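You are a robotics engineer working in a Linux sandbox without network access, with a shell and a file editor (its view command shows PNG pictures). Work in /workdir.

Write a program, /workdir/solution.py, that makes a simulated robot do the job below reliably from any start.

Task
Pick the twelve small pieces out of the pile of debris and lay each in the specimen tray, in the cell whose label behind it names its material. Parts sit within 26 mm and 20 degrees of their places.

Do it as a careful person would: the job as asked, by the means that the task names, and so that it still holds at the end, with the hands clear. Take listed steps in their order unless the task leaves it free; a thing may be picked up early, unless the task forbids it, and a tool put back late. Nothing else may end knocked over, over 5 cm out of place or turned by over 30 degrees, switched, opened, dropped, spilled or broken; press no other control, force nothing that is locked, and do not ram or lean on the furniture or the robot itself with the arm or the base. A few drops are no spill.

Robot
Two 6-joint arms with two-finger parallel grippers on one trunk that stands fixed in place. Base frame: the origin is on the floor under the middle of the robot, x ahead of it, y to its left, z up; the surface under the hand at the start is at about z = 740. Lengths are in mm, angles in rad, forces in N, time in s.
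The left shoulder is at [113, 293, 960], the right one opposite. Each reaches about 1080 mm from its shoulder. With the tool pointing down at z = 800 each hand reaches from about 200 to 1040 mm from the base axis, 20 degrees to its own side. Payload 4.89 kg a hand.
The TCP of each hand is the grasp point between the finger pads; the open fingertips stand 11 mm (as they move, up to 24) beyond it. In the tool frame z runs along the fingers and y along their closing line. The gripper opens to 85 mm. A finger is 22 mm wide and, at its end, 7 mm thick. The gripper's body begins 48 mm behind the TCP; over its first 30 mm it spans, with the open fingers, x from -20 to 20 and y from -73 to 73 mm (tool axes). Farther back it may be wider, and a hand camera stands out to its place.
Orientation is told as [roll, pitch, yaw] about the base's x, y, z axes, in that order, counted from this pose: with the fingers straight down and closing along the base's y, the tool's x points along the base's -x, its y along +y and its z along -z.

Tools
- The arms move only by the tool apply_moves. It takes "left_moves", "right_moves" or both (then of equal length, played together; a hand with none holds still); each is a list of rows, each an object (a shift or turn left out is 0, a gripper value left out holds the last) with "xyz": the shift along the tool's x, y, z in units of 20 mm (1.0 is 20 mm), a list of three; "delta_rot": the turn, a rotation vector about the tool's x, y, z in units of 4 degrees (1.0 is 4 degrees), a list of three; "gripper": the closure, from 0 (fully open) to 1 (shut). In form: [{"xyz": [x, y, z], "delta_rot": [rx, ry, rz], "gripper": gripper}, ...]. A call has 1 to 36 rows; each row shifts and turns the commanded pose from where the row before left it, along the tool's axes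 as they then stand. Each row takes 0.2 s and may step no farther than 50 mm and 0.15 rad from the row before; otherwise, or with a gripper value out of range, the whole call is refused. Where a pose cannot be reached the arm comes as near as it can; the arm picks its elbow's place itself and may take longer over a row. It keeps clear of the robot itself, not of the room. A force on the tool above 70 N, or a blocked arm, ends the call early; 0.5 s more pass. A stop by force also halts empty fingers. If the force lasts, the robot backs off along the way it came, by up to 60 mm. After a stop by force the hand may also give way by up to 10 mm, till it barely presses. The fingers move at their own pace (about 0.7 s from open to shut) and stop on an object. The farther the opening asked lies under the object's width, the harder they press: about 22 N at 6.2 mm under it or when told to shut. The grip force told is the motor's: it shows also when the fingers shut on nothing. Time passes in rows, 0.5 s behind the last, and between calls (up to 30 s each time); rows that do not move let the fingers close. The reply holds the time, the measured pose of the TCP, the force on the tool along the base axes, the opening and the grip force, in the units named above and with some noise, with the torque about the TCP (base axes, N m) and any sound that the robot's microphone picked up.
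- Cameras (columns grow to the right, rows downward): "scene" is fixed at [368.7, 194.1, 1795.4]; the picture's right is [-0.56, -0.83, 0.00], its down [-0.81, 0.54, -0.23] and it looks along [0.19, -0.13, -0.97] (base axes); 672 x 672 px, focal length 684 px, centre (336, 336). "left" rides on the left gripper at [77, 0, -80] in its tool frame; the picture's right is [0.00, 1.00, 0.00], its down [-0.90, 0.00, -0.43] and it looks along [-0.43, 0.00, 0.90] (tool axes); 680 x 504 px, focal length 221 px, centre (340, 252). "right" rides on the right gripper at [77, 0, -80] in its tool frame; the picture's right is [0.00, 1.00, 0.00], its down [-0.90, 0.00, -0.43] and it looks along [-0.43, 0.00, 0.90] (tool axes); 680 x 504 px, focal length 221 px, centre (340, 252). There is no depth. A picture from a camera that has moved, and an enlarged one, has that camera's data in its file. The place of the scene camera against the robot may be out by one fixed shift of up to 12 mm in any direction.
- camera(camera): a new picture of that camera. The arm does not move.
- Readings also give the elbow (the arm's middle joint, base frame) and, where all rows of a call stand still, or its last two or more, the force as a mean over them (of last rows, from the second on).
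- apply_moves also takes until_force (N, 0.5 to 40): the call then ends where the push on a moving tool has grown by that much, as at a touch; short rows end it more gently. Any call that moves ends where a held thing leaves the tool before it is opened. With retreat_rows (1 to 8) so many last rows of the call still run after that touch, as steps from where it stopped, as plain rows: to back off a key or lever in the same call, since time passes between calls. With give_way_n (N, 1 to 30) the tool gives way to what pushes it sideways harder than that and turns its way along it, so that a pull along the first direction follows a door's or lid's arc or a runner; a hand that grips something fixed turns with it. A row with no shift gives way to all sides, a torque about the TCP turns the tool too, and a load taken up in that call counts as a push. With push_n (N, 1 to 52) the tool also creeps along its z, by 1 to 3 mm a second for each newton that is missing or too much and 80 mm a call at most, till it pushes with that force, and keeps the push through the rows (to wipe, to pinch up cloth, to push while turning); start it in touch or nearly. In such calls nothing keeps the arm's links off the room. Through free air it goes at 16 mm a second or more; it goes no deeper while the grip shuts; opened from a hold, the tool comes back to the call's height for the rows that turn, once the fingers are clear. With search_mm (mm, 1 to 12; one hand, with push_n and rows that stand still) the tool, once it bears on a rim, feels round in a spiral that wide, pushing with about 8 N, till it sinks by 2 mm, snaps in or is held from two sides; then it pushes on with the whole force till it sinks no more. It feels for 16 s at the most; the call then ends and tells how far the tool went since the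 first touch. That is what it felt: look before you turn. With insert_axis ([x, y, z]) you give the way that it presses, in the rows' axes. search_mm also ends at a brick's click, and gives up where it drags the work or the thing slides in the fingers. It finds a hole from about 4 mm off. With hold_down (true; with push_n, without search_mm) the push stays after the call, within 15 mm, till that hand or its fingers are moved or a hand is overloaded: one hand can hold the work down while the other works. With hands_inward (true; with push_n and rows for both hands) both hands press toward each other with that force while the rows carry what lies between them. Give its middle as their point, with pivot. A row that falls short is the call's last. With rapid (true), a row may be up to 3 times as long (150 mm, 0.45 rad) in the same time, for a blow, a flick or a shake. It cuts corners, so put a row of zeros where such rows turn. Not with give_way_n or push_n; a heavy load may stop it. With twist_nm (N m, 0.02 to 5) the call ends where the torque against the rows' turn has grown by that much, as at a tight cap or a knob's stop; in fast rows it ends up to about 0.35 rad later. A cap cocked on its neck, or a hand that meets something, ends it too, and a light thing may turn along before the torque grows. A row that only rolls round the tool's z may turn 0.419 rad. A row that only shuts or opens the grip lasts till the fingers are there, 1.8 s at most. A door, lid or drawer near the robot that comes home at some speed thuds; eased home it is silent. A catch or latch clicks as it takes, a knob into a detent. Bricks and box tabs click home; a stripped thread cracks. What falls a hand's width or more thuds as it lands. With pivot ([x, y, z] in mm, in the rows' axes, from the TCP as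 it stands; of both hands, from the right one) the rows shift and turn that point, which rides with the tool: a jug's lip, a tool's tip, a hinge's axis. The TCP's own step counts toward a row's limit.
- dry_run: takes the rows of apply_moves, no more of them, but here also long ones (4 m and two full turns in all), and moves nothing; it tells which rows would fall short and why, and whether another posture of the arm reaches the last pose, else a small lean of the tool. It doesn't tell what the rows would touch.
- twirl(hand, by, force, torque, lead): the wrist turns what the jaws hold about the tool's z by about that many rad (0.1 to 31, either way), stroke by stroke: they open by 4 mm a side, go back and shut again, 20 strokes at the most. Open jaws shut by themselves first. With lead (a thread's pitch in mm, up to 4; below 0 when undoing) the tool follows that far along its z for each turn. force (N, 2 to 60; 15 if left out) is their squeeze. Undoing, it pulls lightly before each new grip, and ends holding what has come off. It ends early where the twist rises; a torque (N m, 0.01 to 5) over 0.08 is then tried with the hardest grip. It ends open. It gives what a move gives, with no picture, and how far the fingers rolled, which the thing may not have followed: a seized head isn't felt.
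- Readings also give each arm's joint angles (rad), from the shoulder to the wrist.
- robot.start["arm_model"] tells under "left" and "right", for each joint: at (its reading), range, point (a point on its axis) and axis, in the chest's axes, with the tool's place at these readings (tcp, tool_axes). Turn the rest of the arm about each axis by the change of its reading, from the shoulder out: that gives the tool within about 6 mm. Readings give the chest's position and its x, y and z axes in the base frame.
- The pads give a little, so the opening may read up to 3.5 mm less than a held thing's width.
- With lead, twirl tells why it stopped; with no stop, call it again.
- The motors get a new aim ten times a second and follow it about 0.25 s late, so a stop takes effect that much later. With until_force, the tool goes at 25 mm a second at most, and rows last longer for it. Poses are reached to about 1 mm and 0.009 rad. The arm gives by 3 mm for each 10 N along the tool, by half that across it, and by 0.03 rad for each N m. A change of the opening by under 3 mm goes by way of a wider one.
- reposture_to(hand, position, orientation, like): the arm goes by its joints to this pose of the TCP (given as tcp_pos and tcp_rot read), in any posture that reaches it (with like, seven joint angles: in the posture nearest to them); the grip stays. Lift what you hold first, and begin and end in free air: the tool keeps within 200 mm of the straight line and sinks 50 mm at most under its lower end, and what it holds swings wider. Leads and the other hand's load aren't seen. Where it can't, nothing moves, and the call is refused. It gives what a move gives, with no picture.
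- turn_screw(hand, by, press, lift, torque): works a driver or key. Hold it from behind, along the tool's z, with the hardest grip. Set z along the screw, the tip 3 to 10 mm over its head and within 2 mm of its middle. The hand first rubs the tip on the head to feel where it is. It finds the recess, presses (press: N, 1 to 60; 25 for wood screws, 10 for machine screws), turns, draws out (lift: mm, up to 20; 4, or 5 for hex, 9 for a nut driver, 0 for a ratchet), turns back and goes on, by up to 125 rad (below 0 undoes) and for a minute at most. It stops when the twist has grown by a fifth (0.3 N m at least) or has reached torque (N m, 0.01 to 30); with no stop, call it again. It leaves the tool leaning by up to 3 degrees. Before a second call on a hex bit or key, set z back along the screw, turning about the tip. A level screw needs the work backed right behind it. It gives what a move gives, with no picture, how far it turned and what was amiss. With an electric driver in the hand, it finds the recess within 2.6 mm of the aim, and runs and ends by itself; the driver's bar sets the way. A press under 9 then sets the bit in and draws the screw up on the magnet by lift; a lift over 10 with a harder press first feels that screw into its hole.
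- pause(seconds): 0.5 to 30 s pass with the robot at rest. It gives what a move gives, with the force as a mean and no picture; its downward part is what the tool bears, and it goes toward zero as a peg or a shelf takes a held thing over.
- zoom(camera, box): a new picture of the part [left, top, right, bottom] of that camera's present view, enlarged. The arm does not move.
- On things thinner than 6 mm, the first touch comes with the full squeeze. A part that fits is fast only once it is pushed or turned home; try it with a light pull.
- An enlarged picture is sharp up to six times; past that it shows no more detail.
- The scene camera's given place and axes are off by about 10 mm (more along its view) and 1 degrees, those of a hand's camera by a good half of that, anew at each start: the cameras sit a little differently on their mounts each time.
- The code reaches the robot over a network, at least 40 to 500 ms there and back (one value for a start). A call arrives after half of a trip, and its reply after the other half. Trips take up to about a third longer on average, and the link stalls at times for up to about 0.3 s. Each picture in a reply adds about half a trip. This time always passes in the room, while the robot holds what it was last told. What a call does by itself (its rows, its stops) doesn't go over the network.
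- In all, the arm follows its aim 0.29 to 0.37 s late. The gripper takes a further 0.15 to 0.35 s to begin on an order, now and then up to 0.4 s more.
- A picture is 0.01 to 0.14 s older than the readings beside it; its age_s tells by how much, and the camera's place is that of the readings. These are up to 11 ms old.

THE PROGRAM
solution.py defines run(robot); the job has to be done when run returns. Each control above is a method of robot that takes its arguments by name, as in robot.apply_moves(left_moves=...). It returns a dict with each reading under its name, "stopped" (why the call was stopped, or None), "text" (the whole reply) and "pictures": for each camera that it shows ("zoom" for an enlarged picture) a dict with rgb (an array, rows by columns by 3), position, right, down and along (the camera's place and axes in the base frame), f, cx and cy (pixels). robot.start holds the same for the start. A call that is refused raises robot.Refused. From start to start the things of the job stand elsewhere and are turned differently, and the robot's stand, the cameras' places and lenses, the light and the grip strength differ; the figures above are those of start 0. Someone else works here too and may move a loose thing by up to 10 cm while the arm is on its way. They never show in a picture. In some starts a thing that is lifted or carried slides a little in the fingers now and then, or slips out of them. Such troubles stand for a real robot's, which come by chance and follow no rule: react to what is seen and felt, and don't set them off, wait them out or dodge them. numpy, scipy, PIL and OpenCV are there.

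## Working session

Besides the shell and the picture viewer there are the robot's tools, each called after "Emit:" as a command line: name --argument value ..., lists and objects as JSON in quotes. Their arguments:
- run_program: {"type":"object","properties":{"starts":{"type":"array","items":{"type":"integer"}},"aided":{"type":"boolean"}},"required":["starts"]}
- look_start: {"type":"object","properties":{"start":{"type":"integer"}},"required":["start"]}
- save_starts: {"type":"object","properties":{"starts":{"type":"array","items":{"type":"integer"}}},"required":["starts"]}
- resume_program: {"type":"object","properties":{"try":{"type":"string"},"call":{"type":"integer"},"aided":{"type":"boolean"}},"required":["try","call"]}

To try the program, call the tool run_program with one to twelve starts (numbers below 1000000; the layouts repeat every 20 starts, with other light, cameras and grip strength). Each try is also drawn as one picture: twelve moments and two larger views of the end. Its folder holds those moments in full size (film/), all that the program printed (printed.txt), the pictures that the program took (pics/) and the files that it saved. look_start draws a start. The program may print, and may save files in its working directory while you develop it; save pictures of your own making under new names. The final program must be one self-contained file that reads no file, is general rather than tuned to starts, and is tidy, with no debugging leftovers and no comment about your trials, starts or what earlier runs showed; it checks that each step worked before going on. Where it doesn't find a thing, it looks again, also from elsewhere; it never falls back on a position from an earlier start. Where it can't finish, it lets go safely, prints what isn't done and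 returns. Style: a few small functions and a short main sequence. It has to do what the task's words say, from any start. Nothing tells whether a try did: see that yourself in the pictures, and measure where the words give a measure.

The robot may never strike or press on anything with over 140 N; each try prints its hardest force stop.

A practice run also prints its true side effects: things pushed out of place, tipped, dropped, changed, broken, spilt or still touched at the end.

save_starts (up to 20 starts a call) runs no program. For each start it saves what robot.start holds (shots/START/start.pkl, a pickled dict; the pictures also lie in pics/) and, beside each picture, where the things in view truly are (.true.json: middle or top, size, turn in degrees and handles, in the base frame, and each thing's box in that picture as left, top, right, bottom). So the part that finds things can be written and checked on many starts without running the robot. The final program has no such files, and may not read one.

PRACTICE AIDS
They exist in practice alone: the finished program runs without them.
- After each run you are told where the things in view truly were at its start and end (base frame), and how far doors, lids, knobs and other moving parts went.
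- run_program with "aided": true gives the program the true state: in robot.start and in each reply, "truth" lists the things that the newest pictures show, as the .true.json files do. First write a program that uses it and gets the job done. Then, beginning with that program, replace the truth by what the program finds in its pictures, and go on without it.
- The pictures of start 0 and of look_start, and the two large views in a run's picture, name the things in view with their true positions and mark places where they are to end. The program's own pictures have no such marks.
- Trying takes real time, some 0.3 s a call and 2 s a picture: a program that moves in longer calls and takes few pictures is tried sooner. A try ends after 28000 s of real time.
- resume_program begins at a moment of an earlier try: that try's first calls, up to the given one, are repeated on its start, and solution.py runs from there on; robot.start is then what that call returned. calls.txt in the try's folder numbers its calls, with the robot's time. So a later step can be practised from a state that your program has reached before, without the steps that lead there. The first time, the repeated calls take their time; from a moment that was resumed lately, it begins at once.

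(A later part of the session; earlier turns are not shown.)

```bash
cd /workdir/dev; ls; wc -l p*.py; ls ../runs | tail -30; cat p2_cam.py p2b_camera.py p3_fit.py
```

```text
a.png
b.png
bodies0.py
build.py
cal.py
cal2.py
col.pkl
col.py
collect.py
colours0.py
devtail.py
ds.py
ed.py
exp1.py
exp2.py
exp3.py
exp4.py
final.py
fits0.pkl
fits1.pkl
geo.py
hull_ASPHALT.pkl
hull_BRICK.pkl
hull_CONCRETE.pkl
hull_FOAM.pkl
hull_PLASTER.pkl
lab.pkl
mkshapes.py
mot.py
mounts0.pkl
o0.txt
o1.txt
odd.py
old
own.py
p1_base.py
p1b_corners.py
p1c_pieces.py
p2_cam.py
p2b_camera.py
p3_fit.py
p3b_loc.py
p3c_survey.py
p4_arm.py
p5_cal.py
p6_tray.py
p7_plan.py
p7b_hand.py
p8_job.py
prep.py
re_ASPHALT.pkl
re_BRICK.pkl
re_CHIPBOARD.pkl
re_CONCRETE.pkl
re_FOAM.pkl
re_PINE.pkl
re_PLASTER.pkl
re_TILE.pkl
refit.py
refit2.py
res.py
sc0.png
sc1.png
sc2.png
sc3.png
sc4.png
shape0.pkl
shapefit.py
spy.py
stats.py
sur0.pkl
sur1.pkl
t1.py
t_a.py
t_b.py
t_c.py
t_false.py
t_fit.py
t_hand.py
t_lab.py
t_loc.py
t_plan.py
t_rel.py
t_sur.py
t_sur2.py
t_sur3.py
t_tray.py
t_v.py
tr.py
trayf.py
util.py
vis.py
x3.pkl
  181 p1_base.py
   40 p1b_corners.py
   27 p1c_pieces.py
   43 p2_cam.py
   16 p2b_camera.py
   67 p3_fit.py
   31 p3b_loc.py
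   36 p3c_survey.py
  146 p4_arm.py
   53 p5_cal.py
   73 p6_tray.py
   91 p7_plan.py
   33 p7b_hand.py
  227 p8_job.py
   12 prep.py
 1076 total
008_start20
009_start20
010_start0
010_start2
011_start0
011_start2
012_start2
013_start17
013_start2
013_start4
013_start9
014_start10
014_start11
014_start14
014_start17
014_start6
014_start8
015_start17
016_start101
016_start1019
016_start1120
016_start1222
016_start203
016_start305
016_start407
016_start512
016_start613
016_start715
016_start816
016_start918
# ---------------------------------------------------------------- pictures


class Picture:
    """An image with the pinhole camera that took it."""

    def __init__(self, rgb, frame, f, centre, grey=None):
        self.rgb, self.frame, self.f, self.centre, self.grey = rgb, frame, f, centre, grey
        self.eye = frame[:3, 3]

    @classmethod
    def from_reply(cls, data):
        axes = Rotation.from_matrix(np.array([data["right"], data["down"], data["along"]]).T)
        return cls(data["rgb"], pose(data["position"], axes.as_matrix()), data["f"],
                   np.array([data["cx"], data["cy"]]) - 0.5)

    def remounted(self, mount, grey=None):
        return Picture(self.rgb, self.frame @ mount, self.f, self.centre, grey)

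    def project(self, points):
        local = (points - self.eye) @ self.frame[:3, :3]
        return local[..., :2] / local[..., 2:] * self.f + self.centre

    def rays(self, pixels):
        flat = (pixels - self.centre) / self.f
        return unit(np.c_[flat, np.ones(len(flat))] @ self.frame[:3, :3].T)

    def redrawn(self, middle, half, mm, axes=DOWN):
        """The plane through a point, seen square on at mm a pixel; black where it is not shown."""
        size = int(2 * half / mm)
        local = (middle - self.eye) @ axes
        flat = Picture(None, pose(self.eye, axes), local[2] / mm, size / 2 - local[:2] / mm, self.grey)
        rim = np.float32([[0, 0], [size, 0], [size, size], [0, size]])
        warp = cv2.getPerspectiveTransform(np.float32(self.project(self.eye + flat.rays(rim))), rim)
        flat.rgb = cv2.warpPerspective(np.maximum(self.rgb, 1), warp, (size, size))
        return flat

    def colours(self, rgb):
        """Redness, blueness and brightness relative to the grey of the table."""
        log = np.log(rgb + np.float32(8)) - np.log(np.float32(self.grey) + 8)
        return log @ np.float32([[1, 0, 1 / 3], [-1, -1, 1 / 3], [0, 1, 1 / 3]])


class Camera:
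    """One of the robot's cameras, with the correction of its place and the grey it sees the table in."""

    def __init__(self, robot, name, carrier=SAME):
        first = Picture.from_reply(robot.start["pictures"][name])
        self.robot, self.name, self.f, self.centre = robot, name, first.f, first.centre
        self.lens, self.mount, self.grey = np.linalg.inv(carrier) @ first.frame, SAME, None

    def look(self, middle, half, carrier=SAME):
        """An enlarged picture of what lies within half mm of a point."""
        whole, size = Picture(None, carrier @ self.lens @ self.mount, self.f, self.centre), 2 * self.centre + 1
        reach = half * self.f / ((middle - whole.eye) @ whole.frame[:3, 2]) * size / size[1]
        reach = np.minimum(abs(reach), size / 2)
        centre = np.clip(whole.project(middle), reach, size - reach)
        reply = self.robot.zoom(camera=self.name, box=[int(v) for v in (*(centre - reach), *(centre + reach))])
        return Picture.from_reply(reply["pictures"]["zoom"]).remounted(self.mount, self.grey)
# ---------------------------------------------------------------- matching shapes to pictures

HEADINGS = CIRCLE[::2].astype(np.float32)
COARSE = (2, 2, 1.5, 1.5, 1, 1, 0.7)  # how far off an edge may lie, step by step, in mm
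FINE = (1.5, 1.5, 1.5, 1, 1, 1, 0.7, 0.7, 0.5, 0.5, 0.35, 0.35, 0.35)


class Sight:
    """The edges in a part of a picture, each weighted by how well its inner side fits a colour."""

    def __init__(self, picture, shape, middle, half, mm):
        self.shape, self.mm, self.view = shape, mm, picture.redrawn(middle, half, mm)
        rgb = cv2.GaussianBlur(np.float32(self.view.rgb), (0, 0), 1.1)
        self.likeness = shape.likeness(self.view.colours(rgb))
        slope = np.stack([cv2.Sobel(np.log(rgb + 20), -1, *d) for d in ((1, 0), (0, 1))]) / 8
        found = cv2.Canny(*np.int16(slope * 5000), 40, 90, L2gradient=True)
        found[4, 4] = 1  # keeps the list from being empty
        rows, columns = np.add(np.nonzero(found[4:-4, 4:-4]), 4)
        slope = slope[:, rows, columns]
        normals = unit(slope[:, np.arange(len(rows)), (slope ** 2).sum(0).argmax(1)].T)
        self.pixels, self.normals = np.tile(np.c_[columns, rows], (2, 1)), np.r_[normals, -normals]
        inner = np.int32((self.pixels - 3 * self.normals).round())
        self.weights = 0.35 + 0.65 * np.sqrt(self.likeness[inner[:, 1], inner[:, 0]])

    def outline(self, frame):
        """The shape's edges at a pose: points and normals, in space and in the picture."""
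        points, out = self.shape.edges(frame, self.view.eye)
        pixels = self.view.project(points)
        return points, out, pixels, unit(self.view.project(points + 0.1 * out) - pixels)

    def votes(self, frames, shifts):
        """A rough measure of fit for each of the poses at each of the shifts."""
        size, reach = len(self.likeness), np.ones((int(1.5 / self.mm) * 2 + 1,) * 2)
        maps = np.zeros((len(HEADINGS), size, size), np.float32)
        for layer, heading in zip(maps, HEADINGS):
            aligned = self.weights * np.maximum(self.normals @ heading, 0) ** 8
            np.maximum.at(layer, (self.pixels[:, 1], self.pixels[:, 0]), aligned)
            layer[:] = cv2.GaussianBlur(cv2.dilate(layer, reach), (0, 0), 0.8 / self.mm)
        middle = frames[0][:3, 3]
        steps = np.int32((self.view.project(middle + shifts) - self.view.project(middle)).round()) @ [1, size]
        votes = []
        for frame in frames:
            _, _, pixels, normals = (a[::2] for a in self.outline(frame))
            index = np.int32(pixels.round()) @ [1, size] + (normals @ HEADINGS.T).argmax(1) * size ** 2
            votes.append(maps.take(index + steps[:, None], mode="clip").mean(1))
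        return np.array(votes)

    @cached_property
    def tree(self):
        return cKDTree(np.c_[self.pixels * self.mm, 4 * self.normals])

    def pull(self, frame, slack):
        """How the nearest edges draw the shape: Jacobian, offsets (mm) and weights."""
        points, out, pixels, normals = self.outline(frame)
        gaps, nearest = self.tree.query(np.c_[pixels * self.mm, 4 * normals])
        offsets = ((self.pixels[nearest] - pixels) * normals).sum(1) * self.mm
        weights = self.weights[nearest] * np.exp(-0.5 * (offsets / slack) ** 2 - 0.5 * (gaps / (slack + 0.8)) ** 2)
        return np.c_[out, np.cross(points - frame[:3, 3], out)], offsets, weights


def settle(sights, frame, slacks, stiffness=(0.5, 0.5, 0.5, 200, 200, 200)):
    """Moves a pose onto the edges; gives the share of the outline that they bear out, and the pose."""
    for slack in slacks:
        rows, offsets, weights = map(np.concatenate, zip(*(s.pull(frame, slack) for s in sights)))
        step = np.linalg.solve(rows.T * weights @ rows + np.diag(stiffness), rows.T * weights @ offsets)
        frame = moved(frame, pose(step[:3]) @ turn(step[3:]))
    return weights.mean(), frame
```

```bash
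cd /workdir/dev; cat p1_base.py p1b_corners.py p1c_pieces.py p3b_loc.py p3c_survey.py
```

```text
"""Sorts the twelve small pieces of debris into the labelled cells of the specimen tray.

The hand cameras are calibrated on the spot, the tray is located and its labels are read. Each
piece is found by matching its shape and colour to the pictures, picked up, laid in its cell the
way round that the sheet behind the tray shows, and looked at again. Units: mm, rad, N.
"""
from collections import namedtuple
from functools import cached_property, partial
from itertools import combinations, product

import cv2
import numpy as np
from scipy.optimize import least_squares, linear_sum_assignment
from scipy.spatial import ConvexHull, cKDTree
from scipy.spatial.distance import cdist
from scipy.spatial.transform import Rotation

# ---------------------------------------------------------------- geometry

X, Y, Z = np.eye(3)
DEG = np.pi / 180
SAME = np.eye(4)
DOWN = np.diag([-1.0, 1.0, -1.0])  # the axes of a tool that points straight down


def unit(v):
    return v / np.maximum(np.linalg.norm(v, axis=-1, keepdims=True), 1e-9)


def pose(position=(0, 0, 0), axes=np.eye(3)):
    return np.vstack([np.column_stack([axes, position]), [0, 0, 0, 1]])


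def turn(vector):
    """The pose that turns by a rotation vector."""
    return pose(axes=Rotation.from_rotvec(vector).as_matrix())


def carry(frame, points):
    return np.asarray(points, float) @ frame[:3, :3].T + frame[:3, 3]


def moved(frame, change):
    """The frame turned about its own origin and shifted, both along the base axes."""
    return pose(frame[:3, 3] + change[:3, 3], change[:3, :3] @ frame[:3, :3])


def angle_between(a, b):
    return np.arccos(np.clip(((a * b)[..., :3, :3].sum((-1, -2)) - 1) / 2, -1, 1))


def distance(a, b):
    return np.linalg.norm(a[:3, 3] - b[:3, 3])


def tilt(frame):
    return np.arccos(np.clip(frame[..., 2, 2], -1, 1))


def grid(xs, ys, zs):
    return np.stack(np.meshgrid(xs, ys, zs, indexing="ij"), -1).reshape(-1, 3).astype(float)


def span(half, step):
    return np.arange(-(half // step), half // step + 1) * step


# ---------------------------------------------------------------- shapes

ANGLES = np.arange(24) * 15 * DEG
CIRCLE = np.c_[np.cos(ANGLES), np.sin(ANGLES)]
HEXAGON = CIRCLE / np.cos((ANGLES + 30 * DEG) % (60 * DEG) - 30 * DEG)[:, None]
YAWS = np.array([turn(angle * Z) for angle in ANGLES])
# A hold is a frame on a piece whose y is the line along which the fingers close.
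ALONG_X, ALONG_Y, ALONG_Z = turn(90 * DEG * Z), SAME, turn(90 * DEG * X)


def level(outline, z):
    outline = np.reshape(outline, (-1, 2))
    return np.c_[outline, np.full(len(outline), z)]


def skin(rings):
    """The outward-facing triangles over a stack of rings."""
    return [triangle for lower, upper in zip(rings, rings[1:])
            for a, b, c, d in zip(lower, np.roll(lower, -1, 0), np.roll(upper, -1, 0), upper)
            for triangle in ((a, b, c), (a, c, d))]


def capped(*rings):
    return skin([rings[0] * 0 + rings[0].mean(0), *rings, rings[-1] * 0 + rings[-1].mean(0)])


def prism(outline, bottom, top):
    return capped(level(outline, bottom), level(outline, top))


def bored(*profile):
    return skin([level(outline * radius, z) for outline, radius, z in profile + profile[:1]])


def lump(corners):
    corners = np.reshape(corners, (-1, 3))
    return [t if np.linalg.det(t) > 0 else t[::-1] for t in corners[ConvexHull(corners).simplices]]


def elbow(radius=11, bend=14, leg=15, offset=9):
    axis = [(-leg, -bend, 0), *((bend * np.sin(a), -bend * np.cos(a), a) for a in ANGLES[:7]),
            (bend, leg, np.pi / 2)]
    across, up = radius * CIRCLE[::2].T
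    return capped(*(np.c_[x - across * np.sin(a), y + across * np.cos(a), up]
                    + (bend - offset) * (Y - X) for x, y, a in axis))


def nearness(colours, colour, spread):
    return np.exp(-0.5 * (((colours - np.float32(colour)) / np.float32(spread)) ** 2).sum(-1))


class Shape:
    """A solid of known form and colour, with sample points along its edges."""

    def __init__(self, faces, *tints, symmetries=(SAME,), holds=(ALONG_Y, ALONG_X, ALONG_Z), spacing=1.5):
        self.tints, self.symmetries, self.holds = tints, np.array(symmetries), holds
        faces = np.round(faces, 3) + 0.0
        normals = np.cross(faces[:, 1] - faces[:, 0], faces[:, 2] - faces[:, 0])
        area = np.linalg.norm(normals, axis=1)
        self.faces, self.normals = faces[area > 0.01], unit(normals[area > 0.01])
        self.corners = np.unique(self.faces.reshape(-1, 3), axis=0)
        sides = {(tuple(face[k - 1]), tuple(face[k])): normal
                 for face, normal in zip(self.faces, self.normals) for k in range(3)}
        samples = []
        for (a, b), normal in sides.items():
            if a < b and normal @ sides.get((b, a), normal) < 0.9995:
                along = np.subtract(b, a)
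                count = max(1, round(np.linalg.norm(along) / spacing))
                samples += [(a + along * (k + 0.5) / count, unit(along), normal, sides[b, a])
                            for k in range(count)]
        self.points, self.along, self.left, self.right = np.transpose(samples, (1, 0, 2))

    def edges(self, frame, eye):
        """Points of the outline and sharp creases seen from the eye, and their outward normals."""
        eye = (eye - frame[:3, 3]) @ frame[:3, :3]
        ray = eye - self.points
        left, right = (self.left * ray).sum(1) > 0, (self.right * ray).sum(1) > 0
        seen = np.flatnonzero((left != right) | (left & ((self.left * self.right).sum(1) < 0.8)))
        front = self.faces - eye
        front = front[(front[:, 0] * self.normals).sum(1) < -0.01]
        share = np.linalg.inv(front.transpose(0, 2, 1)) @ -ray[seen].T
        hidden = (share.min(1) > 1e-6) & (share.sum(1) > 1 + 0.5 / np.linalg.norm(eye))
        seen = seen[~hidden.any(0)]
        out = unit(np.cross(self.along[seen], ray[seen]))
        out *= np.sign((out * (self.left + self.right)[seen]).sum(1) + 1e-9)[:, None]
        return carry(frame, self.points[seen]), out @ frame[:3, :3].T

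    @cached_property
    def attitudes(self):
        """The distinct ways in which it may lie: upright, propped up, or on another face."""
        leans = [0 * Z, *(level(CIRCLE[::4], 0) * 20 * DEG), *(np.array([X, -X, Y, -Y, 2 * X]) * 90 * DEG)]
        kept = []
        for frame in (yaw @ turn(lean) for lean in leans for yaw in YAWS):
            if not kept or self.misturn(np.array(kept), frame).min() > 6 * DEG:
                kept.append(frame)
        return np.array(kept)

    def misturn(self, frames, other):
        """The angle between poses, not counting turns that leave it looking the same."""
        return angle_between(frames[..., None, :, :], other @ self.symmetries).min(-1)

    def bottom(self, frames):
        return (frames[..., 2, :3] @ self.corners.T).min(-1) + frames[..., 2, 3]

    def likeness(self, colours):
        return np.max([nearness(colours, *tint) for tint in self.tints], 0)

    def mask(self, frame, camera):
        mask = np.zeros(camera.rgb.shape[:2], np.uint8)
        for face in camera.project(carry(frame, self.faces)):
            cv2.fillConvexPoly(mask, np.int32(face.round()), 1)
        return mask > 0


# Corners of the broken pieces about their middles: x, y, z of the lumps, x, y of the flat ones.
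CORNERS = {
    "BRICK": [22.2, 7.6, -15, 16.7, 14.1, -15, -16.6, 14.6, -15, -22.6, 8.8, -15, -20.9, -11.5, -15, -15.5,
        -15.7, -15, 15.6, -14.2, -15, 22.5, -10.1, -15, 21.8, 10.4, -4.8, 15, 15.3, -5.3, -17.6, 15.4, -5.9,
        -24.8, 9.5, -8.5, -22.6, -11.7, -5.1, -16.3, -16.2, -5.3, 17.3, -15.6, -6, 23.3, -10.6, -5.1, 21.6,
        10.1, 6.2, 14.8, 15.3, 5, -17, 14.9, 5.2, -21.6, 8.3, 5.9, -23.1, -12.3, 5.5, -16.5, -16.5, 6.6,
        17.7, -15.9, 5.7, 24.1, -10.9, 4.4, 14, 6, 14, 9.2, 9.4, 13.8, -10, 8.8, 13.9, -12.9, 4.9, 14.2,
        -13, -7.5, 14.4, -10.1, -9.9, 14.5, 11, -9.9, 14.4, 14.5, -6.3, 14.1],
    "CONCRETE": [21.4, 11.3, -15, 14.8, 15.7, -15, -15.4, 17.2, -15, -19.3, 9.2, -15, -20.8, -12.7, -15,
        -14.5, -14.1, -15, 16.5, -15.5, -15, 20, -9.7, -15, 22.9, 12.1, -6.2, 15.4, 17.4, -6.7, -17, 18.2,
        -6.2, -22.4, 10.9, -5.6, -23.2, -12.9, -7.2, -15.6, -16.7, -5.3, 17.4, -16.3, -5.4, 22.4, -9.9,
        -5.9, 22.7, 11.8, 7.2, 15.1, 16.9, 5.7, -16.3, 17.7, 6.5, -21, 10.4, 5.1, -21.7, -12.2, 7.8, -15.3,
        -16.7, 6.6, 17.3, -16.4, 7.8, 22.3, -10.2, 6.4, 14.9, 8.3, 13.6, 9.9, 11.2, 14, -9, 10.8, 14.5,
        -13.2, 7.1, 14.1, -13, -8.6, 14.2, -9.4, -9.1, 14.4, 10.8, -10.5, 14.2, 14.1, -6.1, 13.7],
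    "ASPHALT": [18.7, 10.8, -13, 12.6, 15.1, -13, -14.5, 15.5, -13, -19.1, 8.6, -13, -18.4, -10.5, -13,
        -13.1, -14.5, -13, 15.6, -15.2, -13, 19.8, -9.4, -13, 20.3, 11.3, -5.1, 14.9, 17.8, -5.9, -16.4, 16,
        -5, -21.2, 9.9, -6.6, -20.8, -11.9, -5.2, -15.1, -16.5, -5.7, 21.2, -10.2, -4.7, 20.2, 11.5, 5.2,
        14.1, 16.9, 6, -16.3, 16.5, 6.2, -20, 9.4, 4, -21.1, -12, 6.3, -15, -16.6, 5.3, 15.5, -14.8, 5.7,
        21.5, -10, 6.2, 11.6, 8.2, 12.3, 9.5, 9.4, 12.5, -10.4, 10.3, 12.6, -12.6, 6.2, 12.4, -13.4, -7.1,
        12.4, -9.5, -9.3, 12.1, 10.2, -9.5, 12.3, 12.3, -8.8, 12.2],
    "PLASTER": [18.6, 9.8, -11.5, 12.3, 14, -11.5, -14.4, 14, -11.5, -18.9, 8, -11.5, -20.3, -11.3, -11.5,
        -13.9, -14.5, -11.5, 14.6, -14.1, -11.5, 19.4, -8.9, -11.5, 22.1, 11.2, -4.4, 13.8, 15.2, -5.4,
        -17.7, 15.8, -5, -21.3, 8.7, -4.7, -21.5, -11.9, -4.6, -15, -15.9, -4.4, 17.5, -15.5, -5.5, 21.1,
        -9.3, -4.3, 22.2, 11.2, 5.8, 13.3, 14.9, 4.9, -15.4, 14.2, 5.1, -22.2, 8.9, 4.1, -21.3, -11.8, 4.6,
        -14.5, -15.3, 5.8, 15.7, -14.3, 4.1, 21.2, -9.5, 4.2, 14.1, 6.6, 11.1, 8.6, 9.9, 10.9, -10.5, 8.9,
        10.8, -14.2, 5.5, 11.2, -12.7, -7, 11.1, -9.4, -9.9, 10.9, 9.9, -8.9, 11.2, 14.3, -6.7, 11.2],
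    "FOAM": [22.1, 12.1, -16, 13.5, 16.5, -16, -16.4, 16.3, -16, -21.3, 10.8, -16, -21.6, -11.9, -16, -15.3,
        -15.8, -16, 17.4, -15.9, -16, 20.1, -10, -16, 23.6, 12.9, -6.7, 14.1, 16.9, -5.8, -17.7, 17.2, -5.4,
        -23.9, 10.9, -7.5, -22.7, -12.6, -5.7, -16.1, -17.4, -5.8, 18, -18.4, -8.6, 22.9, -11.5, -6.2, 23.7,
        13.1, 8.1, 13.9, 17, 8.2, -18.4, 18.3, 4.8, -22.9, 10.3, 5.5, -23, -12.8, 5.9, -17.2, -18.1, 8.4,
        16.7, -17.2, 4.6, 22.6, -11.2, 8.2, 14.5, 11.8, 14.8, 9.2, 11.7, 15.3, -10.7, 10.8, 15.7, -14, 6.8,
        15.7, -15.1, -8.3, 16.1, -11.2, -9.3, 15.4, 9.7, -9.9, 14.9, 14.4, -6.8, 15],
    "TILE": [22.9, 5.6, 12, 16.5, -22.7, 16.6, -22.7, -17, 20, -17.1],
    "MORTAR": [19.2, 9.2, 12.7, 14.3, -14.7, 14.8, -18, 8.6, -19.7, -11.2, -14.3, -14.9, 14.8, -15.4, 19,
        -9],
    "PINE": [25.7, 3.5, 21.5, 8.4, 23.1, 14, 0.6, 13, -22.3, 14, -23, 8.8, -25.7, 4.4, -19.7, 0.5, -17,
        -3.3, -19.3, -13.7, -1.6, -13, 16, -13.4, 14.3, -8.3, 20.9, 0.3],
    "CHIPBOARD": [22.6, -3.4, 16.9, 6.8, 12.4, 17.6, 0.3, 17.3, -11.1, 18, -12.1, 14, -16.6, 8.2, -19.6,
        1.8, -22.8, -1.8, -19.5, -10.1, -18.2, -18, 0.2, -18.1, 9.4, -18.4, 15.3, -10.3],
}
OVER = turn(np.pi * X)
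# A tint is a colour (redness, blueness, brightness, against the table's) and how far it varies.
GLARE = [(-0.1, 0.15, 0.85), (0.12, 0.12, 0.2)]
# The pieces, by the label that names their material, in the order of the sheet.
PIECES = {
    "BRICK": Shape(lump(CORNERS["BRICK"]), [(0.6, -0.2, -0.3), (0.11, 0.09, 0.6)]),
    "CONCRETE": Shape(lump(CORNERS["CONCRETE"]), [(-0.01, 0.03, 0.2), (0.035, 0.045, 0.35)]),
    "ASPHALT": Shape(lump(CORNERS["ASPHALT"]), [(-0.05, 0.11, -0.85), (0.08, 0.07, 0.45)]),
    "TILE": Shape(prism(CORNERS["TILE"], 0, 8.5) + prism(CORNERS["MORTAR"], -9, -0.1),
                  [(-0.38, 0.37, 0), (0.2, 0.12, 0.7)], GLARE),
    "PLASTER": Shape(lump(CORNERS["PLASTER"]), [(-0.01, 0.05, 0.55), (0.06, 0.05, 0.4)]),
    "FOAM": Shape(lump(CORNERS["FOAM"]), [(0.26, 0.13, 0.35), (0.06, 0.05, 0.55)]),
    "PINE": Shape(prism(CORNERS["PINE"], -12, 12), [(0.12, -0.18, 0.2), (0.04, 0.06, 0.6)]),
    "CHIPBOARD": Shape(prism(CORNERS["CHIPBOARD"], -9.5, 8.7), [(0.11, -0.17, -0.2), (0.05, 0.06, 0.6)]),
    "PLASTIC": Shape(bored((CIRCLE, 20, -12), (CIRCLE, 20, 12), (CIRCLE, 16.8, 12), (CIRCLE, 16.8, -12)),
                     [(0.56, -0.34, -0.5), (0.17, 0.15, 0.7)], symmetries=[*YAWS, *YAWS @ OVER]),
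    "COPPER": Shape(elbow(), [(0.45, -0.29, -0.2), (0.11, 0.12, 0.7)],
                    symmetries=[SAME, turn(np.pi * unit(X - Y))], holds=[pose([-16, -9, 0]), ALONG_Z]),
    "BRASS": Shape(bored((HEXAGON, 15, -14), (HEXAGON, 15, -3), (CIRCLE, 13, -3), (CIRCLE, 13, 14),
                         (CIRCLE, 9, 14), (CIRCLE, 9, -14)),
                   [(0.2, -0.88, -0.5), (0.15, 0.32, 0.8)], symmetries=YAWS[::4]),
    "STEEL": Shape(bored((HEXAGON, 15, -9), (HEXAGON, 15, 9), (CIRCLE, 9, 9), (CIRCLE, 9, -9)),
                   [(0.08, 0.01, -0.3), (0.04, 0.06, 0.7)], symmetries=[*YAWS[::4], *YAWS[::4] @ OVER],
                   holds=[ALONG_X, ALONG_Y, ALONG_Z]),
}


def distinct(shape, frames, count, mm, angle):
    kept = []
    for frame in frames:
        if len(kept) < count and all(distance(frame, other) > mm or shape.misturn(frame, other) > angle
                                     for other in kept):
            kept.append(frame)
    return kept


def locate(shape, pictures, place, table, expected=None):
    """The pose near a place at which the pictures best show the piece, with the share of edges found."""
    def merit(fit):
        """A piece tends to lie upright or as it was laid, and it cannot lie below the table."""
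        share, frame = fit
        return (share - 0.04 * (shape.misturn(YAWS, frame).min() > 45 * DEG)
                + 0.05 * (expected is not None and shape.misturn(frame, expected) < 45 * DEG)
                - 0.03 * max(0, table - 2.5 - shape.bottom(frame)))

    middle = np.r_[place[:2], table + 16]
    sights = [Sight(picture, shape, middle, 62, 0.6) for picture in pictures]
    frames, shifts = pose(middle) @ shape.attitudes, grid(span(24, 2), span(24, 2), np.arange(-8, 33, 4))
    votes = sum(sight.votes(frames, shifts) for sight in sights)
    votes[shape.bottom(frames)[:, None] + shifts[:, 2] < table - 4] = 0
    seeds = (pose(shifts[votes[k].argmax()]) @ frames[k] for k in np.argsort(-votes.max(1)))
    seeds = distinct(shape, seeds, 16, 6, 18 * DEG) + ([] if expected is None else [expected])
    fits = sorted((settle(sights, seed, COARSE) for seed in seeds), key=merit, reverse=True)
    seeds = distinct(shape, [frame for _, frame in fits], 5, 2, 8 * DEG)
    sights = [Sight(picture, shape, seeds[0][:3, 3], 40, 0.2) for picture in pictures]
    best = max((settle(sights, seed, FINE) for seed in seeds), key=merit)
    seeds = [best[1] @ turn(v) for v in (*np.pi * np.eye(3), *level(CIRCLE[::6], 0) * 10 * DEG)]
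    return max([best, *(settle(sights, seed, FINE) for seed in seeds)], key=merit)


def blobs(shape, picture, middle, half):
    """The places in a square where a picture has about a piece's outline and colour, with a rating."""
    sight = Sight(picture, shape, middle, half + 36, 0.9)
    steps = span(half, 2.5)
    shifts = grid(steps, steps, [0])
    votes = sight.votes(pose(middle) @ shape.attitudes[shape.attitudes[:, 2, 2] > 0.99], shifts).max(0)
    core, near, wide = (cv2.blur(sight.likeness, (size, size)) for size in (33, 59, 81))
    contrast = np.maximum(core - 0.8 * (2.13 * wide - 1.13 * near), 0)
    columns, rows = np.int32(sight.view.project(middle + shifts)).T
    contrast = contrast[rows, columns]
    ratings = (votes * np.sqrt(contrast + 0.1) + 0.3 * contrast).reshape(len(steps), -1)
    peaks = (ratings == cv2.dilate(ratings, np.ones((15, 15)))) & (ratings > 0.08)
    return [(rating, place, picture) for rating, place in zip(ratings[peaks], middle + shifts[peaks.ravel()])]


def resemblance(shape, picture, place):
    """How much what one picture shows at a place looks like the piece."""
    sight = Sight(picture, shape, place, 46, 0.6)
    frames, shifts = pose(place) @ shape.attitudes, grid(span(10, 2), span(10, 2), [0])
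    votes = sight.votes(frames, shifts)
    seeds = [pose(shifts[votes[k].argmax()]) @ frames[k] for k in np.argsort(-votes.max(1))[:4]]
    return max(settle([sight], seed, (1.5, 1, 1, 0.7, 0.7))[0] for seed in seeds)


def leads(shape, pictures, stretches, ruled_out):
    """Where wide pictures, one for each stretch of the table, may show the piece; the likeliest first."""
    found = [blob for picture, middle in zip(pictures, stretches) for corner in grid([-115, 115], [-80, 80], [0])
             for blob in blobs(shape, picture, middle + corner, 115)]
    taken, rated = list(ruled_out), []
    for rating, place, picture in sorted(found, key=lambda blob: -blob[0]):
        if len(rated) < 15 and all(np.hypot(*(place - other)[:2]) > 25 for other in taken):
            taken.append(place)
            rated.append((resemblance(shape, picture, place) + 0.35 * rating, place))
    return [place for _, place in sorted(rated, key=lambda lead: -lead[0])]
```

```bash
cd /workdir/dev; cat p6_tray.py p4_arm.py p5_cal.py
```

```text
# ---------------------------------------------------------------- the tray

# The tray's frame lies in the middle of its top, with x toward the back.
TRAY_HEIGHT, CELL_DEPTH, TRAY_HALF, CELL_HALF = 24, 16, (84.5, 203.5), 30.5
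CELLS = grid([33.5, -48.5], 67 * (2.5 - np.arange(6)), [-CELL_DEPTH])
LABEL_PLACES = CELLS + [41, 0, CELL_DEPTH]
LABEL = np.array([[8.5, 31.5], [-8.5, 31.5], [-8.5, -31.5], [8.5, -31.5]])
LABELS = Shape([face for place in LABEL_PLACES for face in prism(LABEL + place[:2], 0.3, 0.5)],
               [(0, 0, 0.6), (0.15, 0.15, 0.5)], spacing=4)


def spot_tray(picture, around, half, yaws):
    """The tray's rough pose within half mm of a guess: where its white labels best match the picture."""
    def detail(image):
        image = cv2.resize(np.float32(image), None, fx=0.25, fy=0.25, interpolation=cv2.INTER_AREA)
        return image - cv2.GaussianBlur(image, (0, 0), 2.5)

    flat, stencil = picture.redrawn(around[:3, 3], half, 1), picture.redrawn(around[:3, 3], 230, 1)
    image = detail(np.log(cv2.dilate(flat.rgb[..., 2], np.ones((3, 3))) + 20.0))
    image /= np.sqrt(cv2.GaussianBlur(image ** 2, (0, 0), 5)) + 0.1
    matches = []
    for trial in (around @ turn(yaw * Z) for yaw in yaws):
        pattern = detail(LABELS.mask(trial, stencil))
        _, match, _, (column, row) = cv2.minMaxLoc(cv2.filter2D(image, -1, pattern / np.linalg.norm(pattern)))
        matches.append((match, pose([half - 4 * column - 2, 4 * row + 2 - half, 0]) @ trial))
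    return max(matches, key=lambda match: match[0])[1]


def fit_tray(pictures, guesses, height_known=False):
    """The level pose of the tray that fits the labels' edges best, starting from each of some guesses."""
    sights = [Sight(picture, LABELS, np.mean(guesses, 0)[:3, 3], 240, 0.5) for picture in pictures]
    stiffness = (1, 1, 1e12 if height_known else 1, 1e12, 1e12, 1e3)
    fits = [settle(sights, guess, np.geomspace(4, 0.6, 14), stiffness) for guess in guesses]
    return max(fits, key=lambda fit: fit[0])[1]


def table_grey(pictures, tray):
    """The table's colour as a camera sees it: the usual one in a band round the tray."""
    band = grid(span(130, 6), span(250, 6), [-TRAY_HEIGHT])
    band = carry(tray, band[(abs(band[:, :2]) > np.add(TRAY_HALF, 16)).any(1)])
    colours = np.vstack([cv2.remap(picture.rgb, np.float32([picture.project(band)]), None, cv2.INTER_NEAREST)[0]
                         for picture in pictures])
    return np.median(colours[colours.any(1)], 0)


def lettering(ink):
    """A word's ink, cut out and brought to one size, as a vector of unit length."""
    x, y, width, height = cv2.boundingRect(np.uint8(ink >= 0.3 * ink.max()))
    ink = cv2.resize(np.float32(ink[y:y + height, x:x + width]), (96, 16), interpolation=cv2.INTER_AREA)
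    ink = cv2.GaussianBlur(ink, (0, 0), 1.5, sigmaY=1)
    return unit((ink - ink.mean()).ravel())


def typeset(word):
    return cv2.putText(np.zeros((80, 500), np.uint8), word, (10, 60), cv2.FONT_HERSHEY_SIMPLEX, 2, 255, 7, cv2.LINE_AA)


def read_labels(pictures, tray):
    """How well the name of each material matches the word on each label."""
    axes, words = tray[:3, :3] @ np.c_[-Y, -X, -Z], []
    for place in carry(tray, LABEL_PLACES):
        label = 1 + np.mean([picture.redrawn(place, 30.5, 0.25, axes).rgb[94:-94] for picture in pictures], (0, 3))
        words.append(lettering(1 - label / cv2.morphologyEx(label, cv2.MORPH_CLOSE, np.ones((31, 31)))))
    return np.array([lettering(typeset(name)) for name in PIECES]) @ np.transpose(words)


def tray_heights(tray, points):
    """How high the tray stands above the table at these points."""
    local = carry(np.linalg.inv(tray), points)[..., :2]
    pitch = (CELLS[0] - CELLS[7])[:2]
    in_cell = (abs((local - CELLS[0, :2] + pitch / 2) % pitch - pitch / 2) < CELL_HALF).all(-1)
    return (abs(local) < np.add(TRAY_HALF, 1)).all(-1) * (
        TRAY_HEIGHT - CELL_DEPTH * (in_cell & (abs(local) < np.subtract(TRAY_HALF, 2)).all(-1)))
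# ---------------------------------------------------------------- the arms

TABLE = 740  # its rough height
TRAVEL = TABLE + 100  # at this height of the TCP, fingers and load clear the debris
SHOULDER, ASIDE = np.array([160, 325, 960]), np.array([380, 560, 1130])  # of the left arm when parked


def tool_pose(position, yaw=0.0, lean=(0, 0, 0)):
    return pose(position) @ turn(lean) @ turn(yaw * Z) @ pose(axes=DOWN)


def raised(tool):
    """The pose lifted clear of the debris; a leaning hand needs more height."""
    return pose(max(0, TRAVEL + 100 * (1 + tool[2, 2]) - tool[2, 3]) * Z) @ tool


def drawn_off(tool, mm=35):
    """The pose moved upward in the plane of the pads, so that they slide off what lies between them."""
    return pose(mm * unit(Z - tool[2, 1] * tool[:3, 1])) @ tool


def rows_through(tools):
    shifts = np.linalg.inv(tools[:-1]) @ tools[1:]
    spins = Rotation.from_matrix(shifts[:, :3, :3]).as_rotvec() / (4 * DEG)
    return [{"xyz": list(shift / 20), "delta_rot": list(spin)} for shift, spin in zip(shifts[:, :3, 3], spins)]


def closure(opening):
    return float(np.clip(1 - opening / 85, 0, 1))


class Arm:
    """One arm with its gripper and its camera."""

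    def __init__(self, robot, side):
        self.robot, self.side, self.sign = robot, side, 1 if side == "left" else -1
        self.base, self.reading = np.array([60, 420 * self.sign, 960]), robot.start
        self.camera, self.gripped = Camera(robot, side, self.tool), np.inf

    @property
    def tool(self):
        axes = Rotation.from_euler("xyz", self.reading[self.side + "_tcp_rot"]).as_matrix()
        return pose(self.reading[self.side + "_tcp_pos"], axes @ DOWN)

    @property
    def opening(self):
        return self.reading[self.side + "_grip_width"]

    @property
    def holding(self):
        return self.opening > max(self.gripped - 10, 12)

    def posture(self, tools):
        """For tool poses: the heading of the arm, the twist of its last joint, the wrist's joints."""
        wrist = tools[..., :3, 3] - 242 * tools[..., :3, 2]
        x, y, _ = np.moveaxis(wrist - self.base, -1, 0)
        heading = np.arctan2(y, x) + self.sign * np.arcsin(np.minimum(1, 134 / np.hypot(x, y)))
        across = np.stack([-np.sin(heading), np.cos(heading), 0 * heading], -1)
        back = unit(np.cross(across, tools[..., :3, 2]))
        twist = np.arctan2((tools[..., :3, 1] * back).sum(-1), (tools[..., :3, 0] * back).sum(-1))
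        return heading, twist, np.stack([wrist, wrist + 100 * back, wrist + 100 * back + 134 * self.sign * across], -2)

    def strain(self, tools):
        """How near tool poses take the arm to the ends of its reach or to the other arm; 1 is the limit."""
        joints = self.posture(tools)[2]
        stretch = np.linalg.norm(joints[..., 2, :] - self.base, axis=-1)
        points = np.concatenate([joints, tools[..., None, :3, 3]], -2)[..., :2] * [1, -self.sign]
        gap = np.min([np.linalg.norm(points - other[:2], axis=-1).min(-1) for other in (SHOULDER, ASIDE)], 0)
        return np.max([(stretch - 740) / 60, (300 - stretch) / 110, (350 - gap) / 120, 0 * gap], 0)

    def line(self, start, goal, count=None, step=None):
        """Poses from one to another, so many or so many mm apart, turning the way that the wrist can."""
        ends = []
        for tool in (start, goal):
            lean = unit(np.cross(tool[:3, 2], Z)) * (np.pi - tilt(tool))
            upright, (heading, twist, _) = turn(-lean) @ tool, self.posture(tool)
            yaw = np.arctan2(-upright[0, 1], upright[1, 1])
            ends.append(np.r_[tool[:3, 3], yaw + 2 * np.pi * round((heading + twist - yaw) / (2 * np.pi)), lean])
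        count = count or int(max(distance(start, goal) / step, np.linalg.norm((ends[1] - ends[0])[3:]) / 0.12)) + 2
        return np.array([tool_pose(c[:3], c[3], c[4:]) for c in np.linspace(*ends, count)])

    def route(self, start, goal):
        """The way from above one pose to above another, bent forward if it passes too near the robot."""
        line = self.line(raised(start), raised(goal), count=5)
        ways = np.array([[pose(bend * share * X) for share in (0, 0.75, 1, 0.75, 0)] @ line for bend in (0, 60, 120)])
        return list(ways[np.maximum(self.strain(ways[:, 1:-1]).max(1), 0.8).argmin()])

    def reaches(self, *goals):
        rows = rows_through(np.array([self.tool, *goals]))
        return "fall short" not in self.robot.dry_run(**{self.side + "_moves": rows})["text"]

    def play(self, rows, **guard):
        """Runs rows; tells whether they ran to the end without being stopped."""
        for first in range(0, len(rows), 36):
            self.reading = self.robot.apply_moves(**{self.side + "_moves": rows[first:first + 36]}, **guard)
            if self.reading["stopped"]:
                return False
        return True

    def move(self, *goals, step=45, opening=None, **guard):
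        """Goes through the tool poses, by at most step mm a row; tells whether it got there."""
        tools = [self.tool]
        for goal in goals:
            tools += list(self.line(tools[-1], goal, step=step)[1:])
        rows = rows_through(np.array(tools + 2 * tools[-1:]))
        if opening is not None:
            rows[0]["gripper"] = closure(opening)
        return self.play(rows, **guard) and distance(self.tool, goals[-1]) < 8

    def travel(self, goal, **options):
        return self.move(*self.route(self.tool, goal), **options)

    def feel(self, *goals):
        """Goes slowly through the poses; tells whether it got there without touching anything."""
        return self.move(*goals, step=5, until_force=5)

    def grip(self):
        self.play([{"gripper": 1.0}])
        self.gripped = self.opening

    def release(self, opening):
        """Lets go and rises. Fingers that stall or catch in a cell close again and open higher up."""
        for _ in range(5):
            self.play([{"gripper": closure(opening)}])
            if self.opening > opening - 1 and self.move(drawn_off(self.tool, 24), step=3, until_force=2.5):
                break
            self.grip()
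            self.move(drawn_off(self.tool, 4))
        else:
            self.play([{"gripper": closure(opening)}])
        self.gripped = np.inf
        self.move(raised(self.tool), step=15)

    def park(self):
        aside = tool_pose(ASIDE * [1, self.sign, 1])
        if distance(self.tool, aside) > 30 and not self.travel(aside):
            self.move(pose(150 * X) @ raised(self.tool))
            self.travel(aside)

    def view(self, middle, half, offset, yaw=0.0, lean=(0, 0, 0)):
        """A picture of a point from where it lies at an offset in the tool's frame, leaning if need be."""
        outward = unit(np.cross(middle - self.base, Z))
        tools = np.array([raised(tool_pose(middle, yaw, lean + extra * outward) @ pose(np.negative(offset)))
                          for extra in sorted(span(0.75, 0.125), key=abs)])
        self.travel(tools[np.maximum(self.strain(tools), 0.7).argmin()], opening=None if self.holding else 85)
        return self.camera.look(middle, half, self.tool)
# ---------------------------------------------------------------- calibrating a hand camera

CALIBRATION_VIEWS = [((40, -80, 160), 0, (0, 0, 0)), ((90, 80, 160), 0, (0, 0, 0)),
                     ((50, 0, 170), 1.1, (0.35, -0.15, 0)), ((50, 0, 130), -1.1, (-0.35, -0.15, 0)),
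                     ((20, 0, 180), 0, (0, -0.35, 0))]


def shared_features(pictures, middle):
    """For each pair of pictures, the rays to features that both show, in the cameras' own axes."""
    sift, features = cv2.SIFT_create(2500, enable_precise_upscale=True), []
    for picture in pictures:
        flat = picture.redrawn(middle, 170, 0.6)
        shown = cv2.erode(np.uint8(flat.rgb.all(2)), np.ones((9, 9)))
        points, marks = sift.detectAndCompute(cv2.cvtColor(flat.rgb, cv2.COLOR_RGB2GRAY), shown)
        pixels = cv2.KeyPoint_convert(points)
        features.append((picture.frame, pixels, marks, flat.rays(pixels) @ picture.frame[:3, :3]))
    for (a, pixels_a, marks_a, rays_a), (b, pixels_b, marks_b, rays_b) in combinations(features, 2):
        near = np.uint8(cdist(pixels_a, pixels_b) < 75)
        pairs = [m[0] for m in cv2.BFMatcher().knnMatch(marks_a, marks_b, 2, mask=near)
                 if len(m) == 2 and m[0].distance < 0.7 * m[1].distance]
        yield a, rays_a[[m.queryIdx for m in pairs]], b, rays_b[[m.trainIdx for m in pairs]]


def fit_mount(pictures, middle):
    """The correction of the camera's place that makes the rays to shared features meet."""
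    pairs = list(shared_features(pictures, middle))

    def misses(x):
        mount, gaps = pose(x[:3]) @ turn(x[3:] / 300), []
        for a, rays_a, b, rays_b in pairs:
            a, b = a @ mount, b @ mount
            u, v, base = rays_a @ a[:3, :3].T, rays_b @ b[:3, :3].T, (b - a)[:3, 3]
            gaps.append(250 * np.cross(u, v) @ base
                        / np.linalg.norm(np.c_[np.cross(u, base), np.cross(v, base)], axis=1))
        return np.concatenate(gaps)

    x = np.zeros(6)
    for scale in (3, 0.3):
        x = least_squares(misses, x, loss="cauchy", f_scale=scale).x
    return pose(x[:3]) @ turn(x[3:] / 300)


def calibrate(arm, rough):
    """Corrects a hand camera's place; gives the tray's pose as it then sees it, and a picture of it."""
    middle = carry(rough, [70, 130 * arm.sign, -TRAY_HEIGHT])
    pictures = [arm.view(middle, 120, *view) for view in CALIBRATION_VIEWS]
    correction, grey = fit_mount(pictures, middle), table_grey(pictures, rough)
    arm.camera.mount, arm.camera.grey = arm.camera.mount @ correction, grey
    whole = arm.view(rough[:3, 3], 190, (50, -40 * arm.sign, 190))
    arm.park()
    pictures = [whole, *(picture.remounted(correction, grey) for picture in pictures)]
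    guesses = [spot_tray(whole, rough @ pose(height * Z), 280, span(3, 1) * DEG) for height in span(18, 6)]
    return fit_tray(pictures, guesses), whole
```

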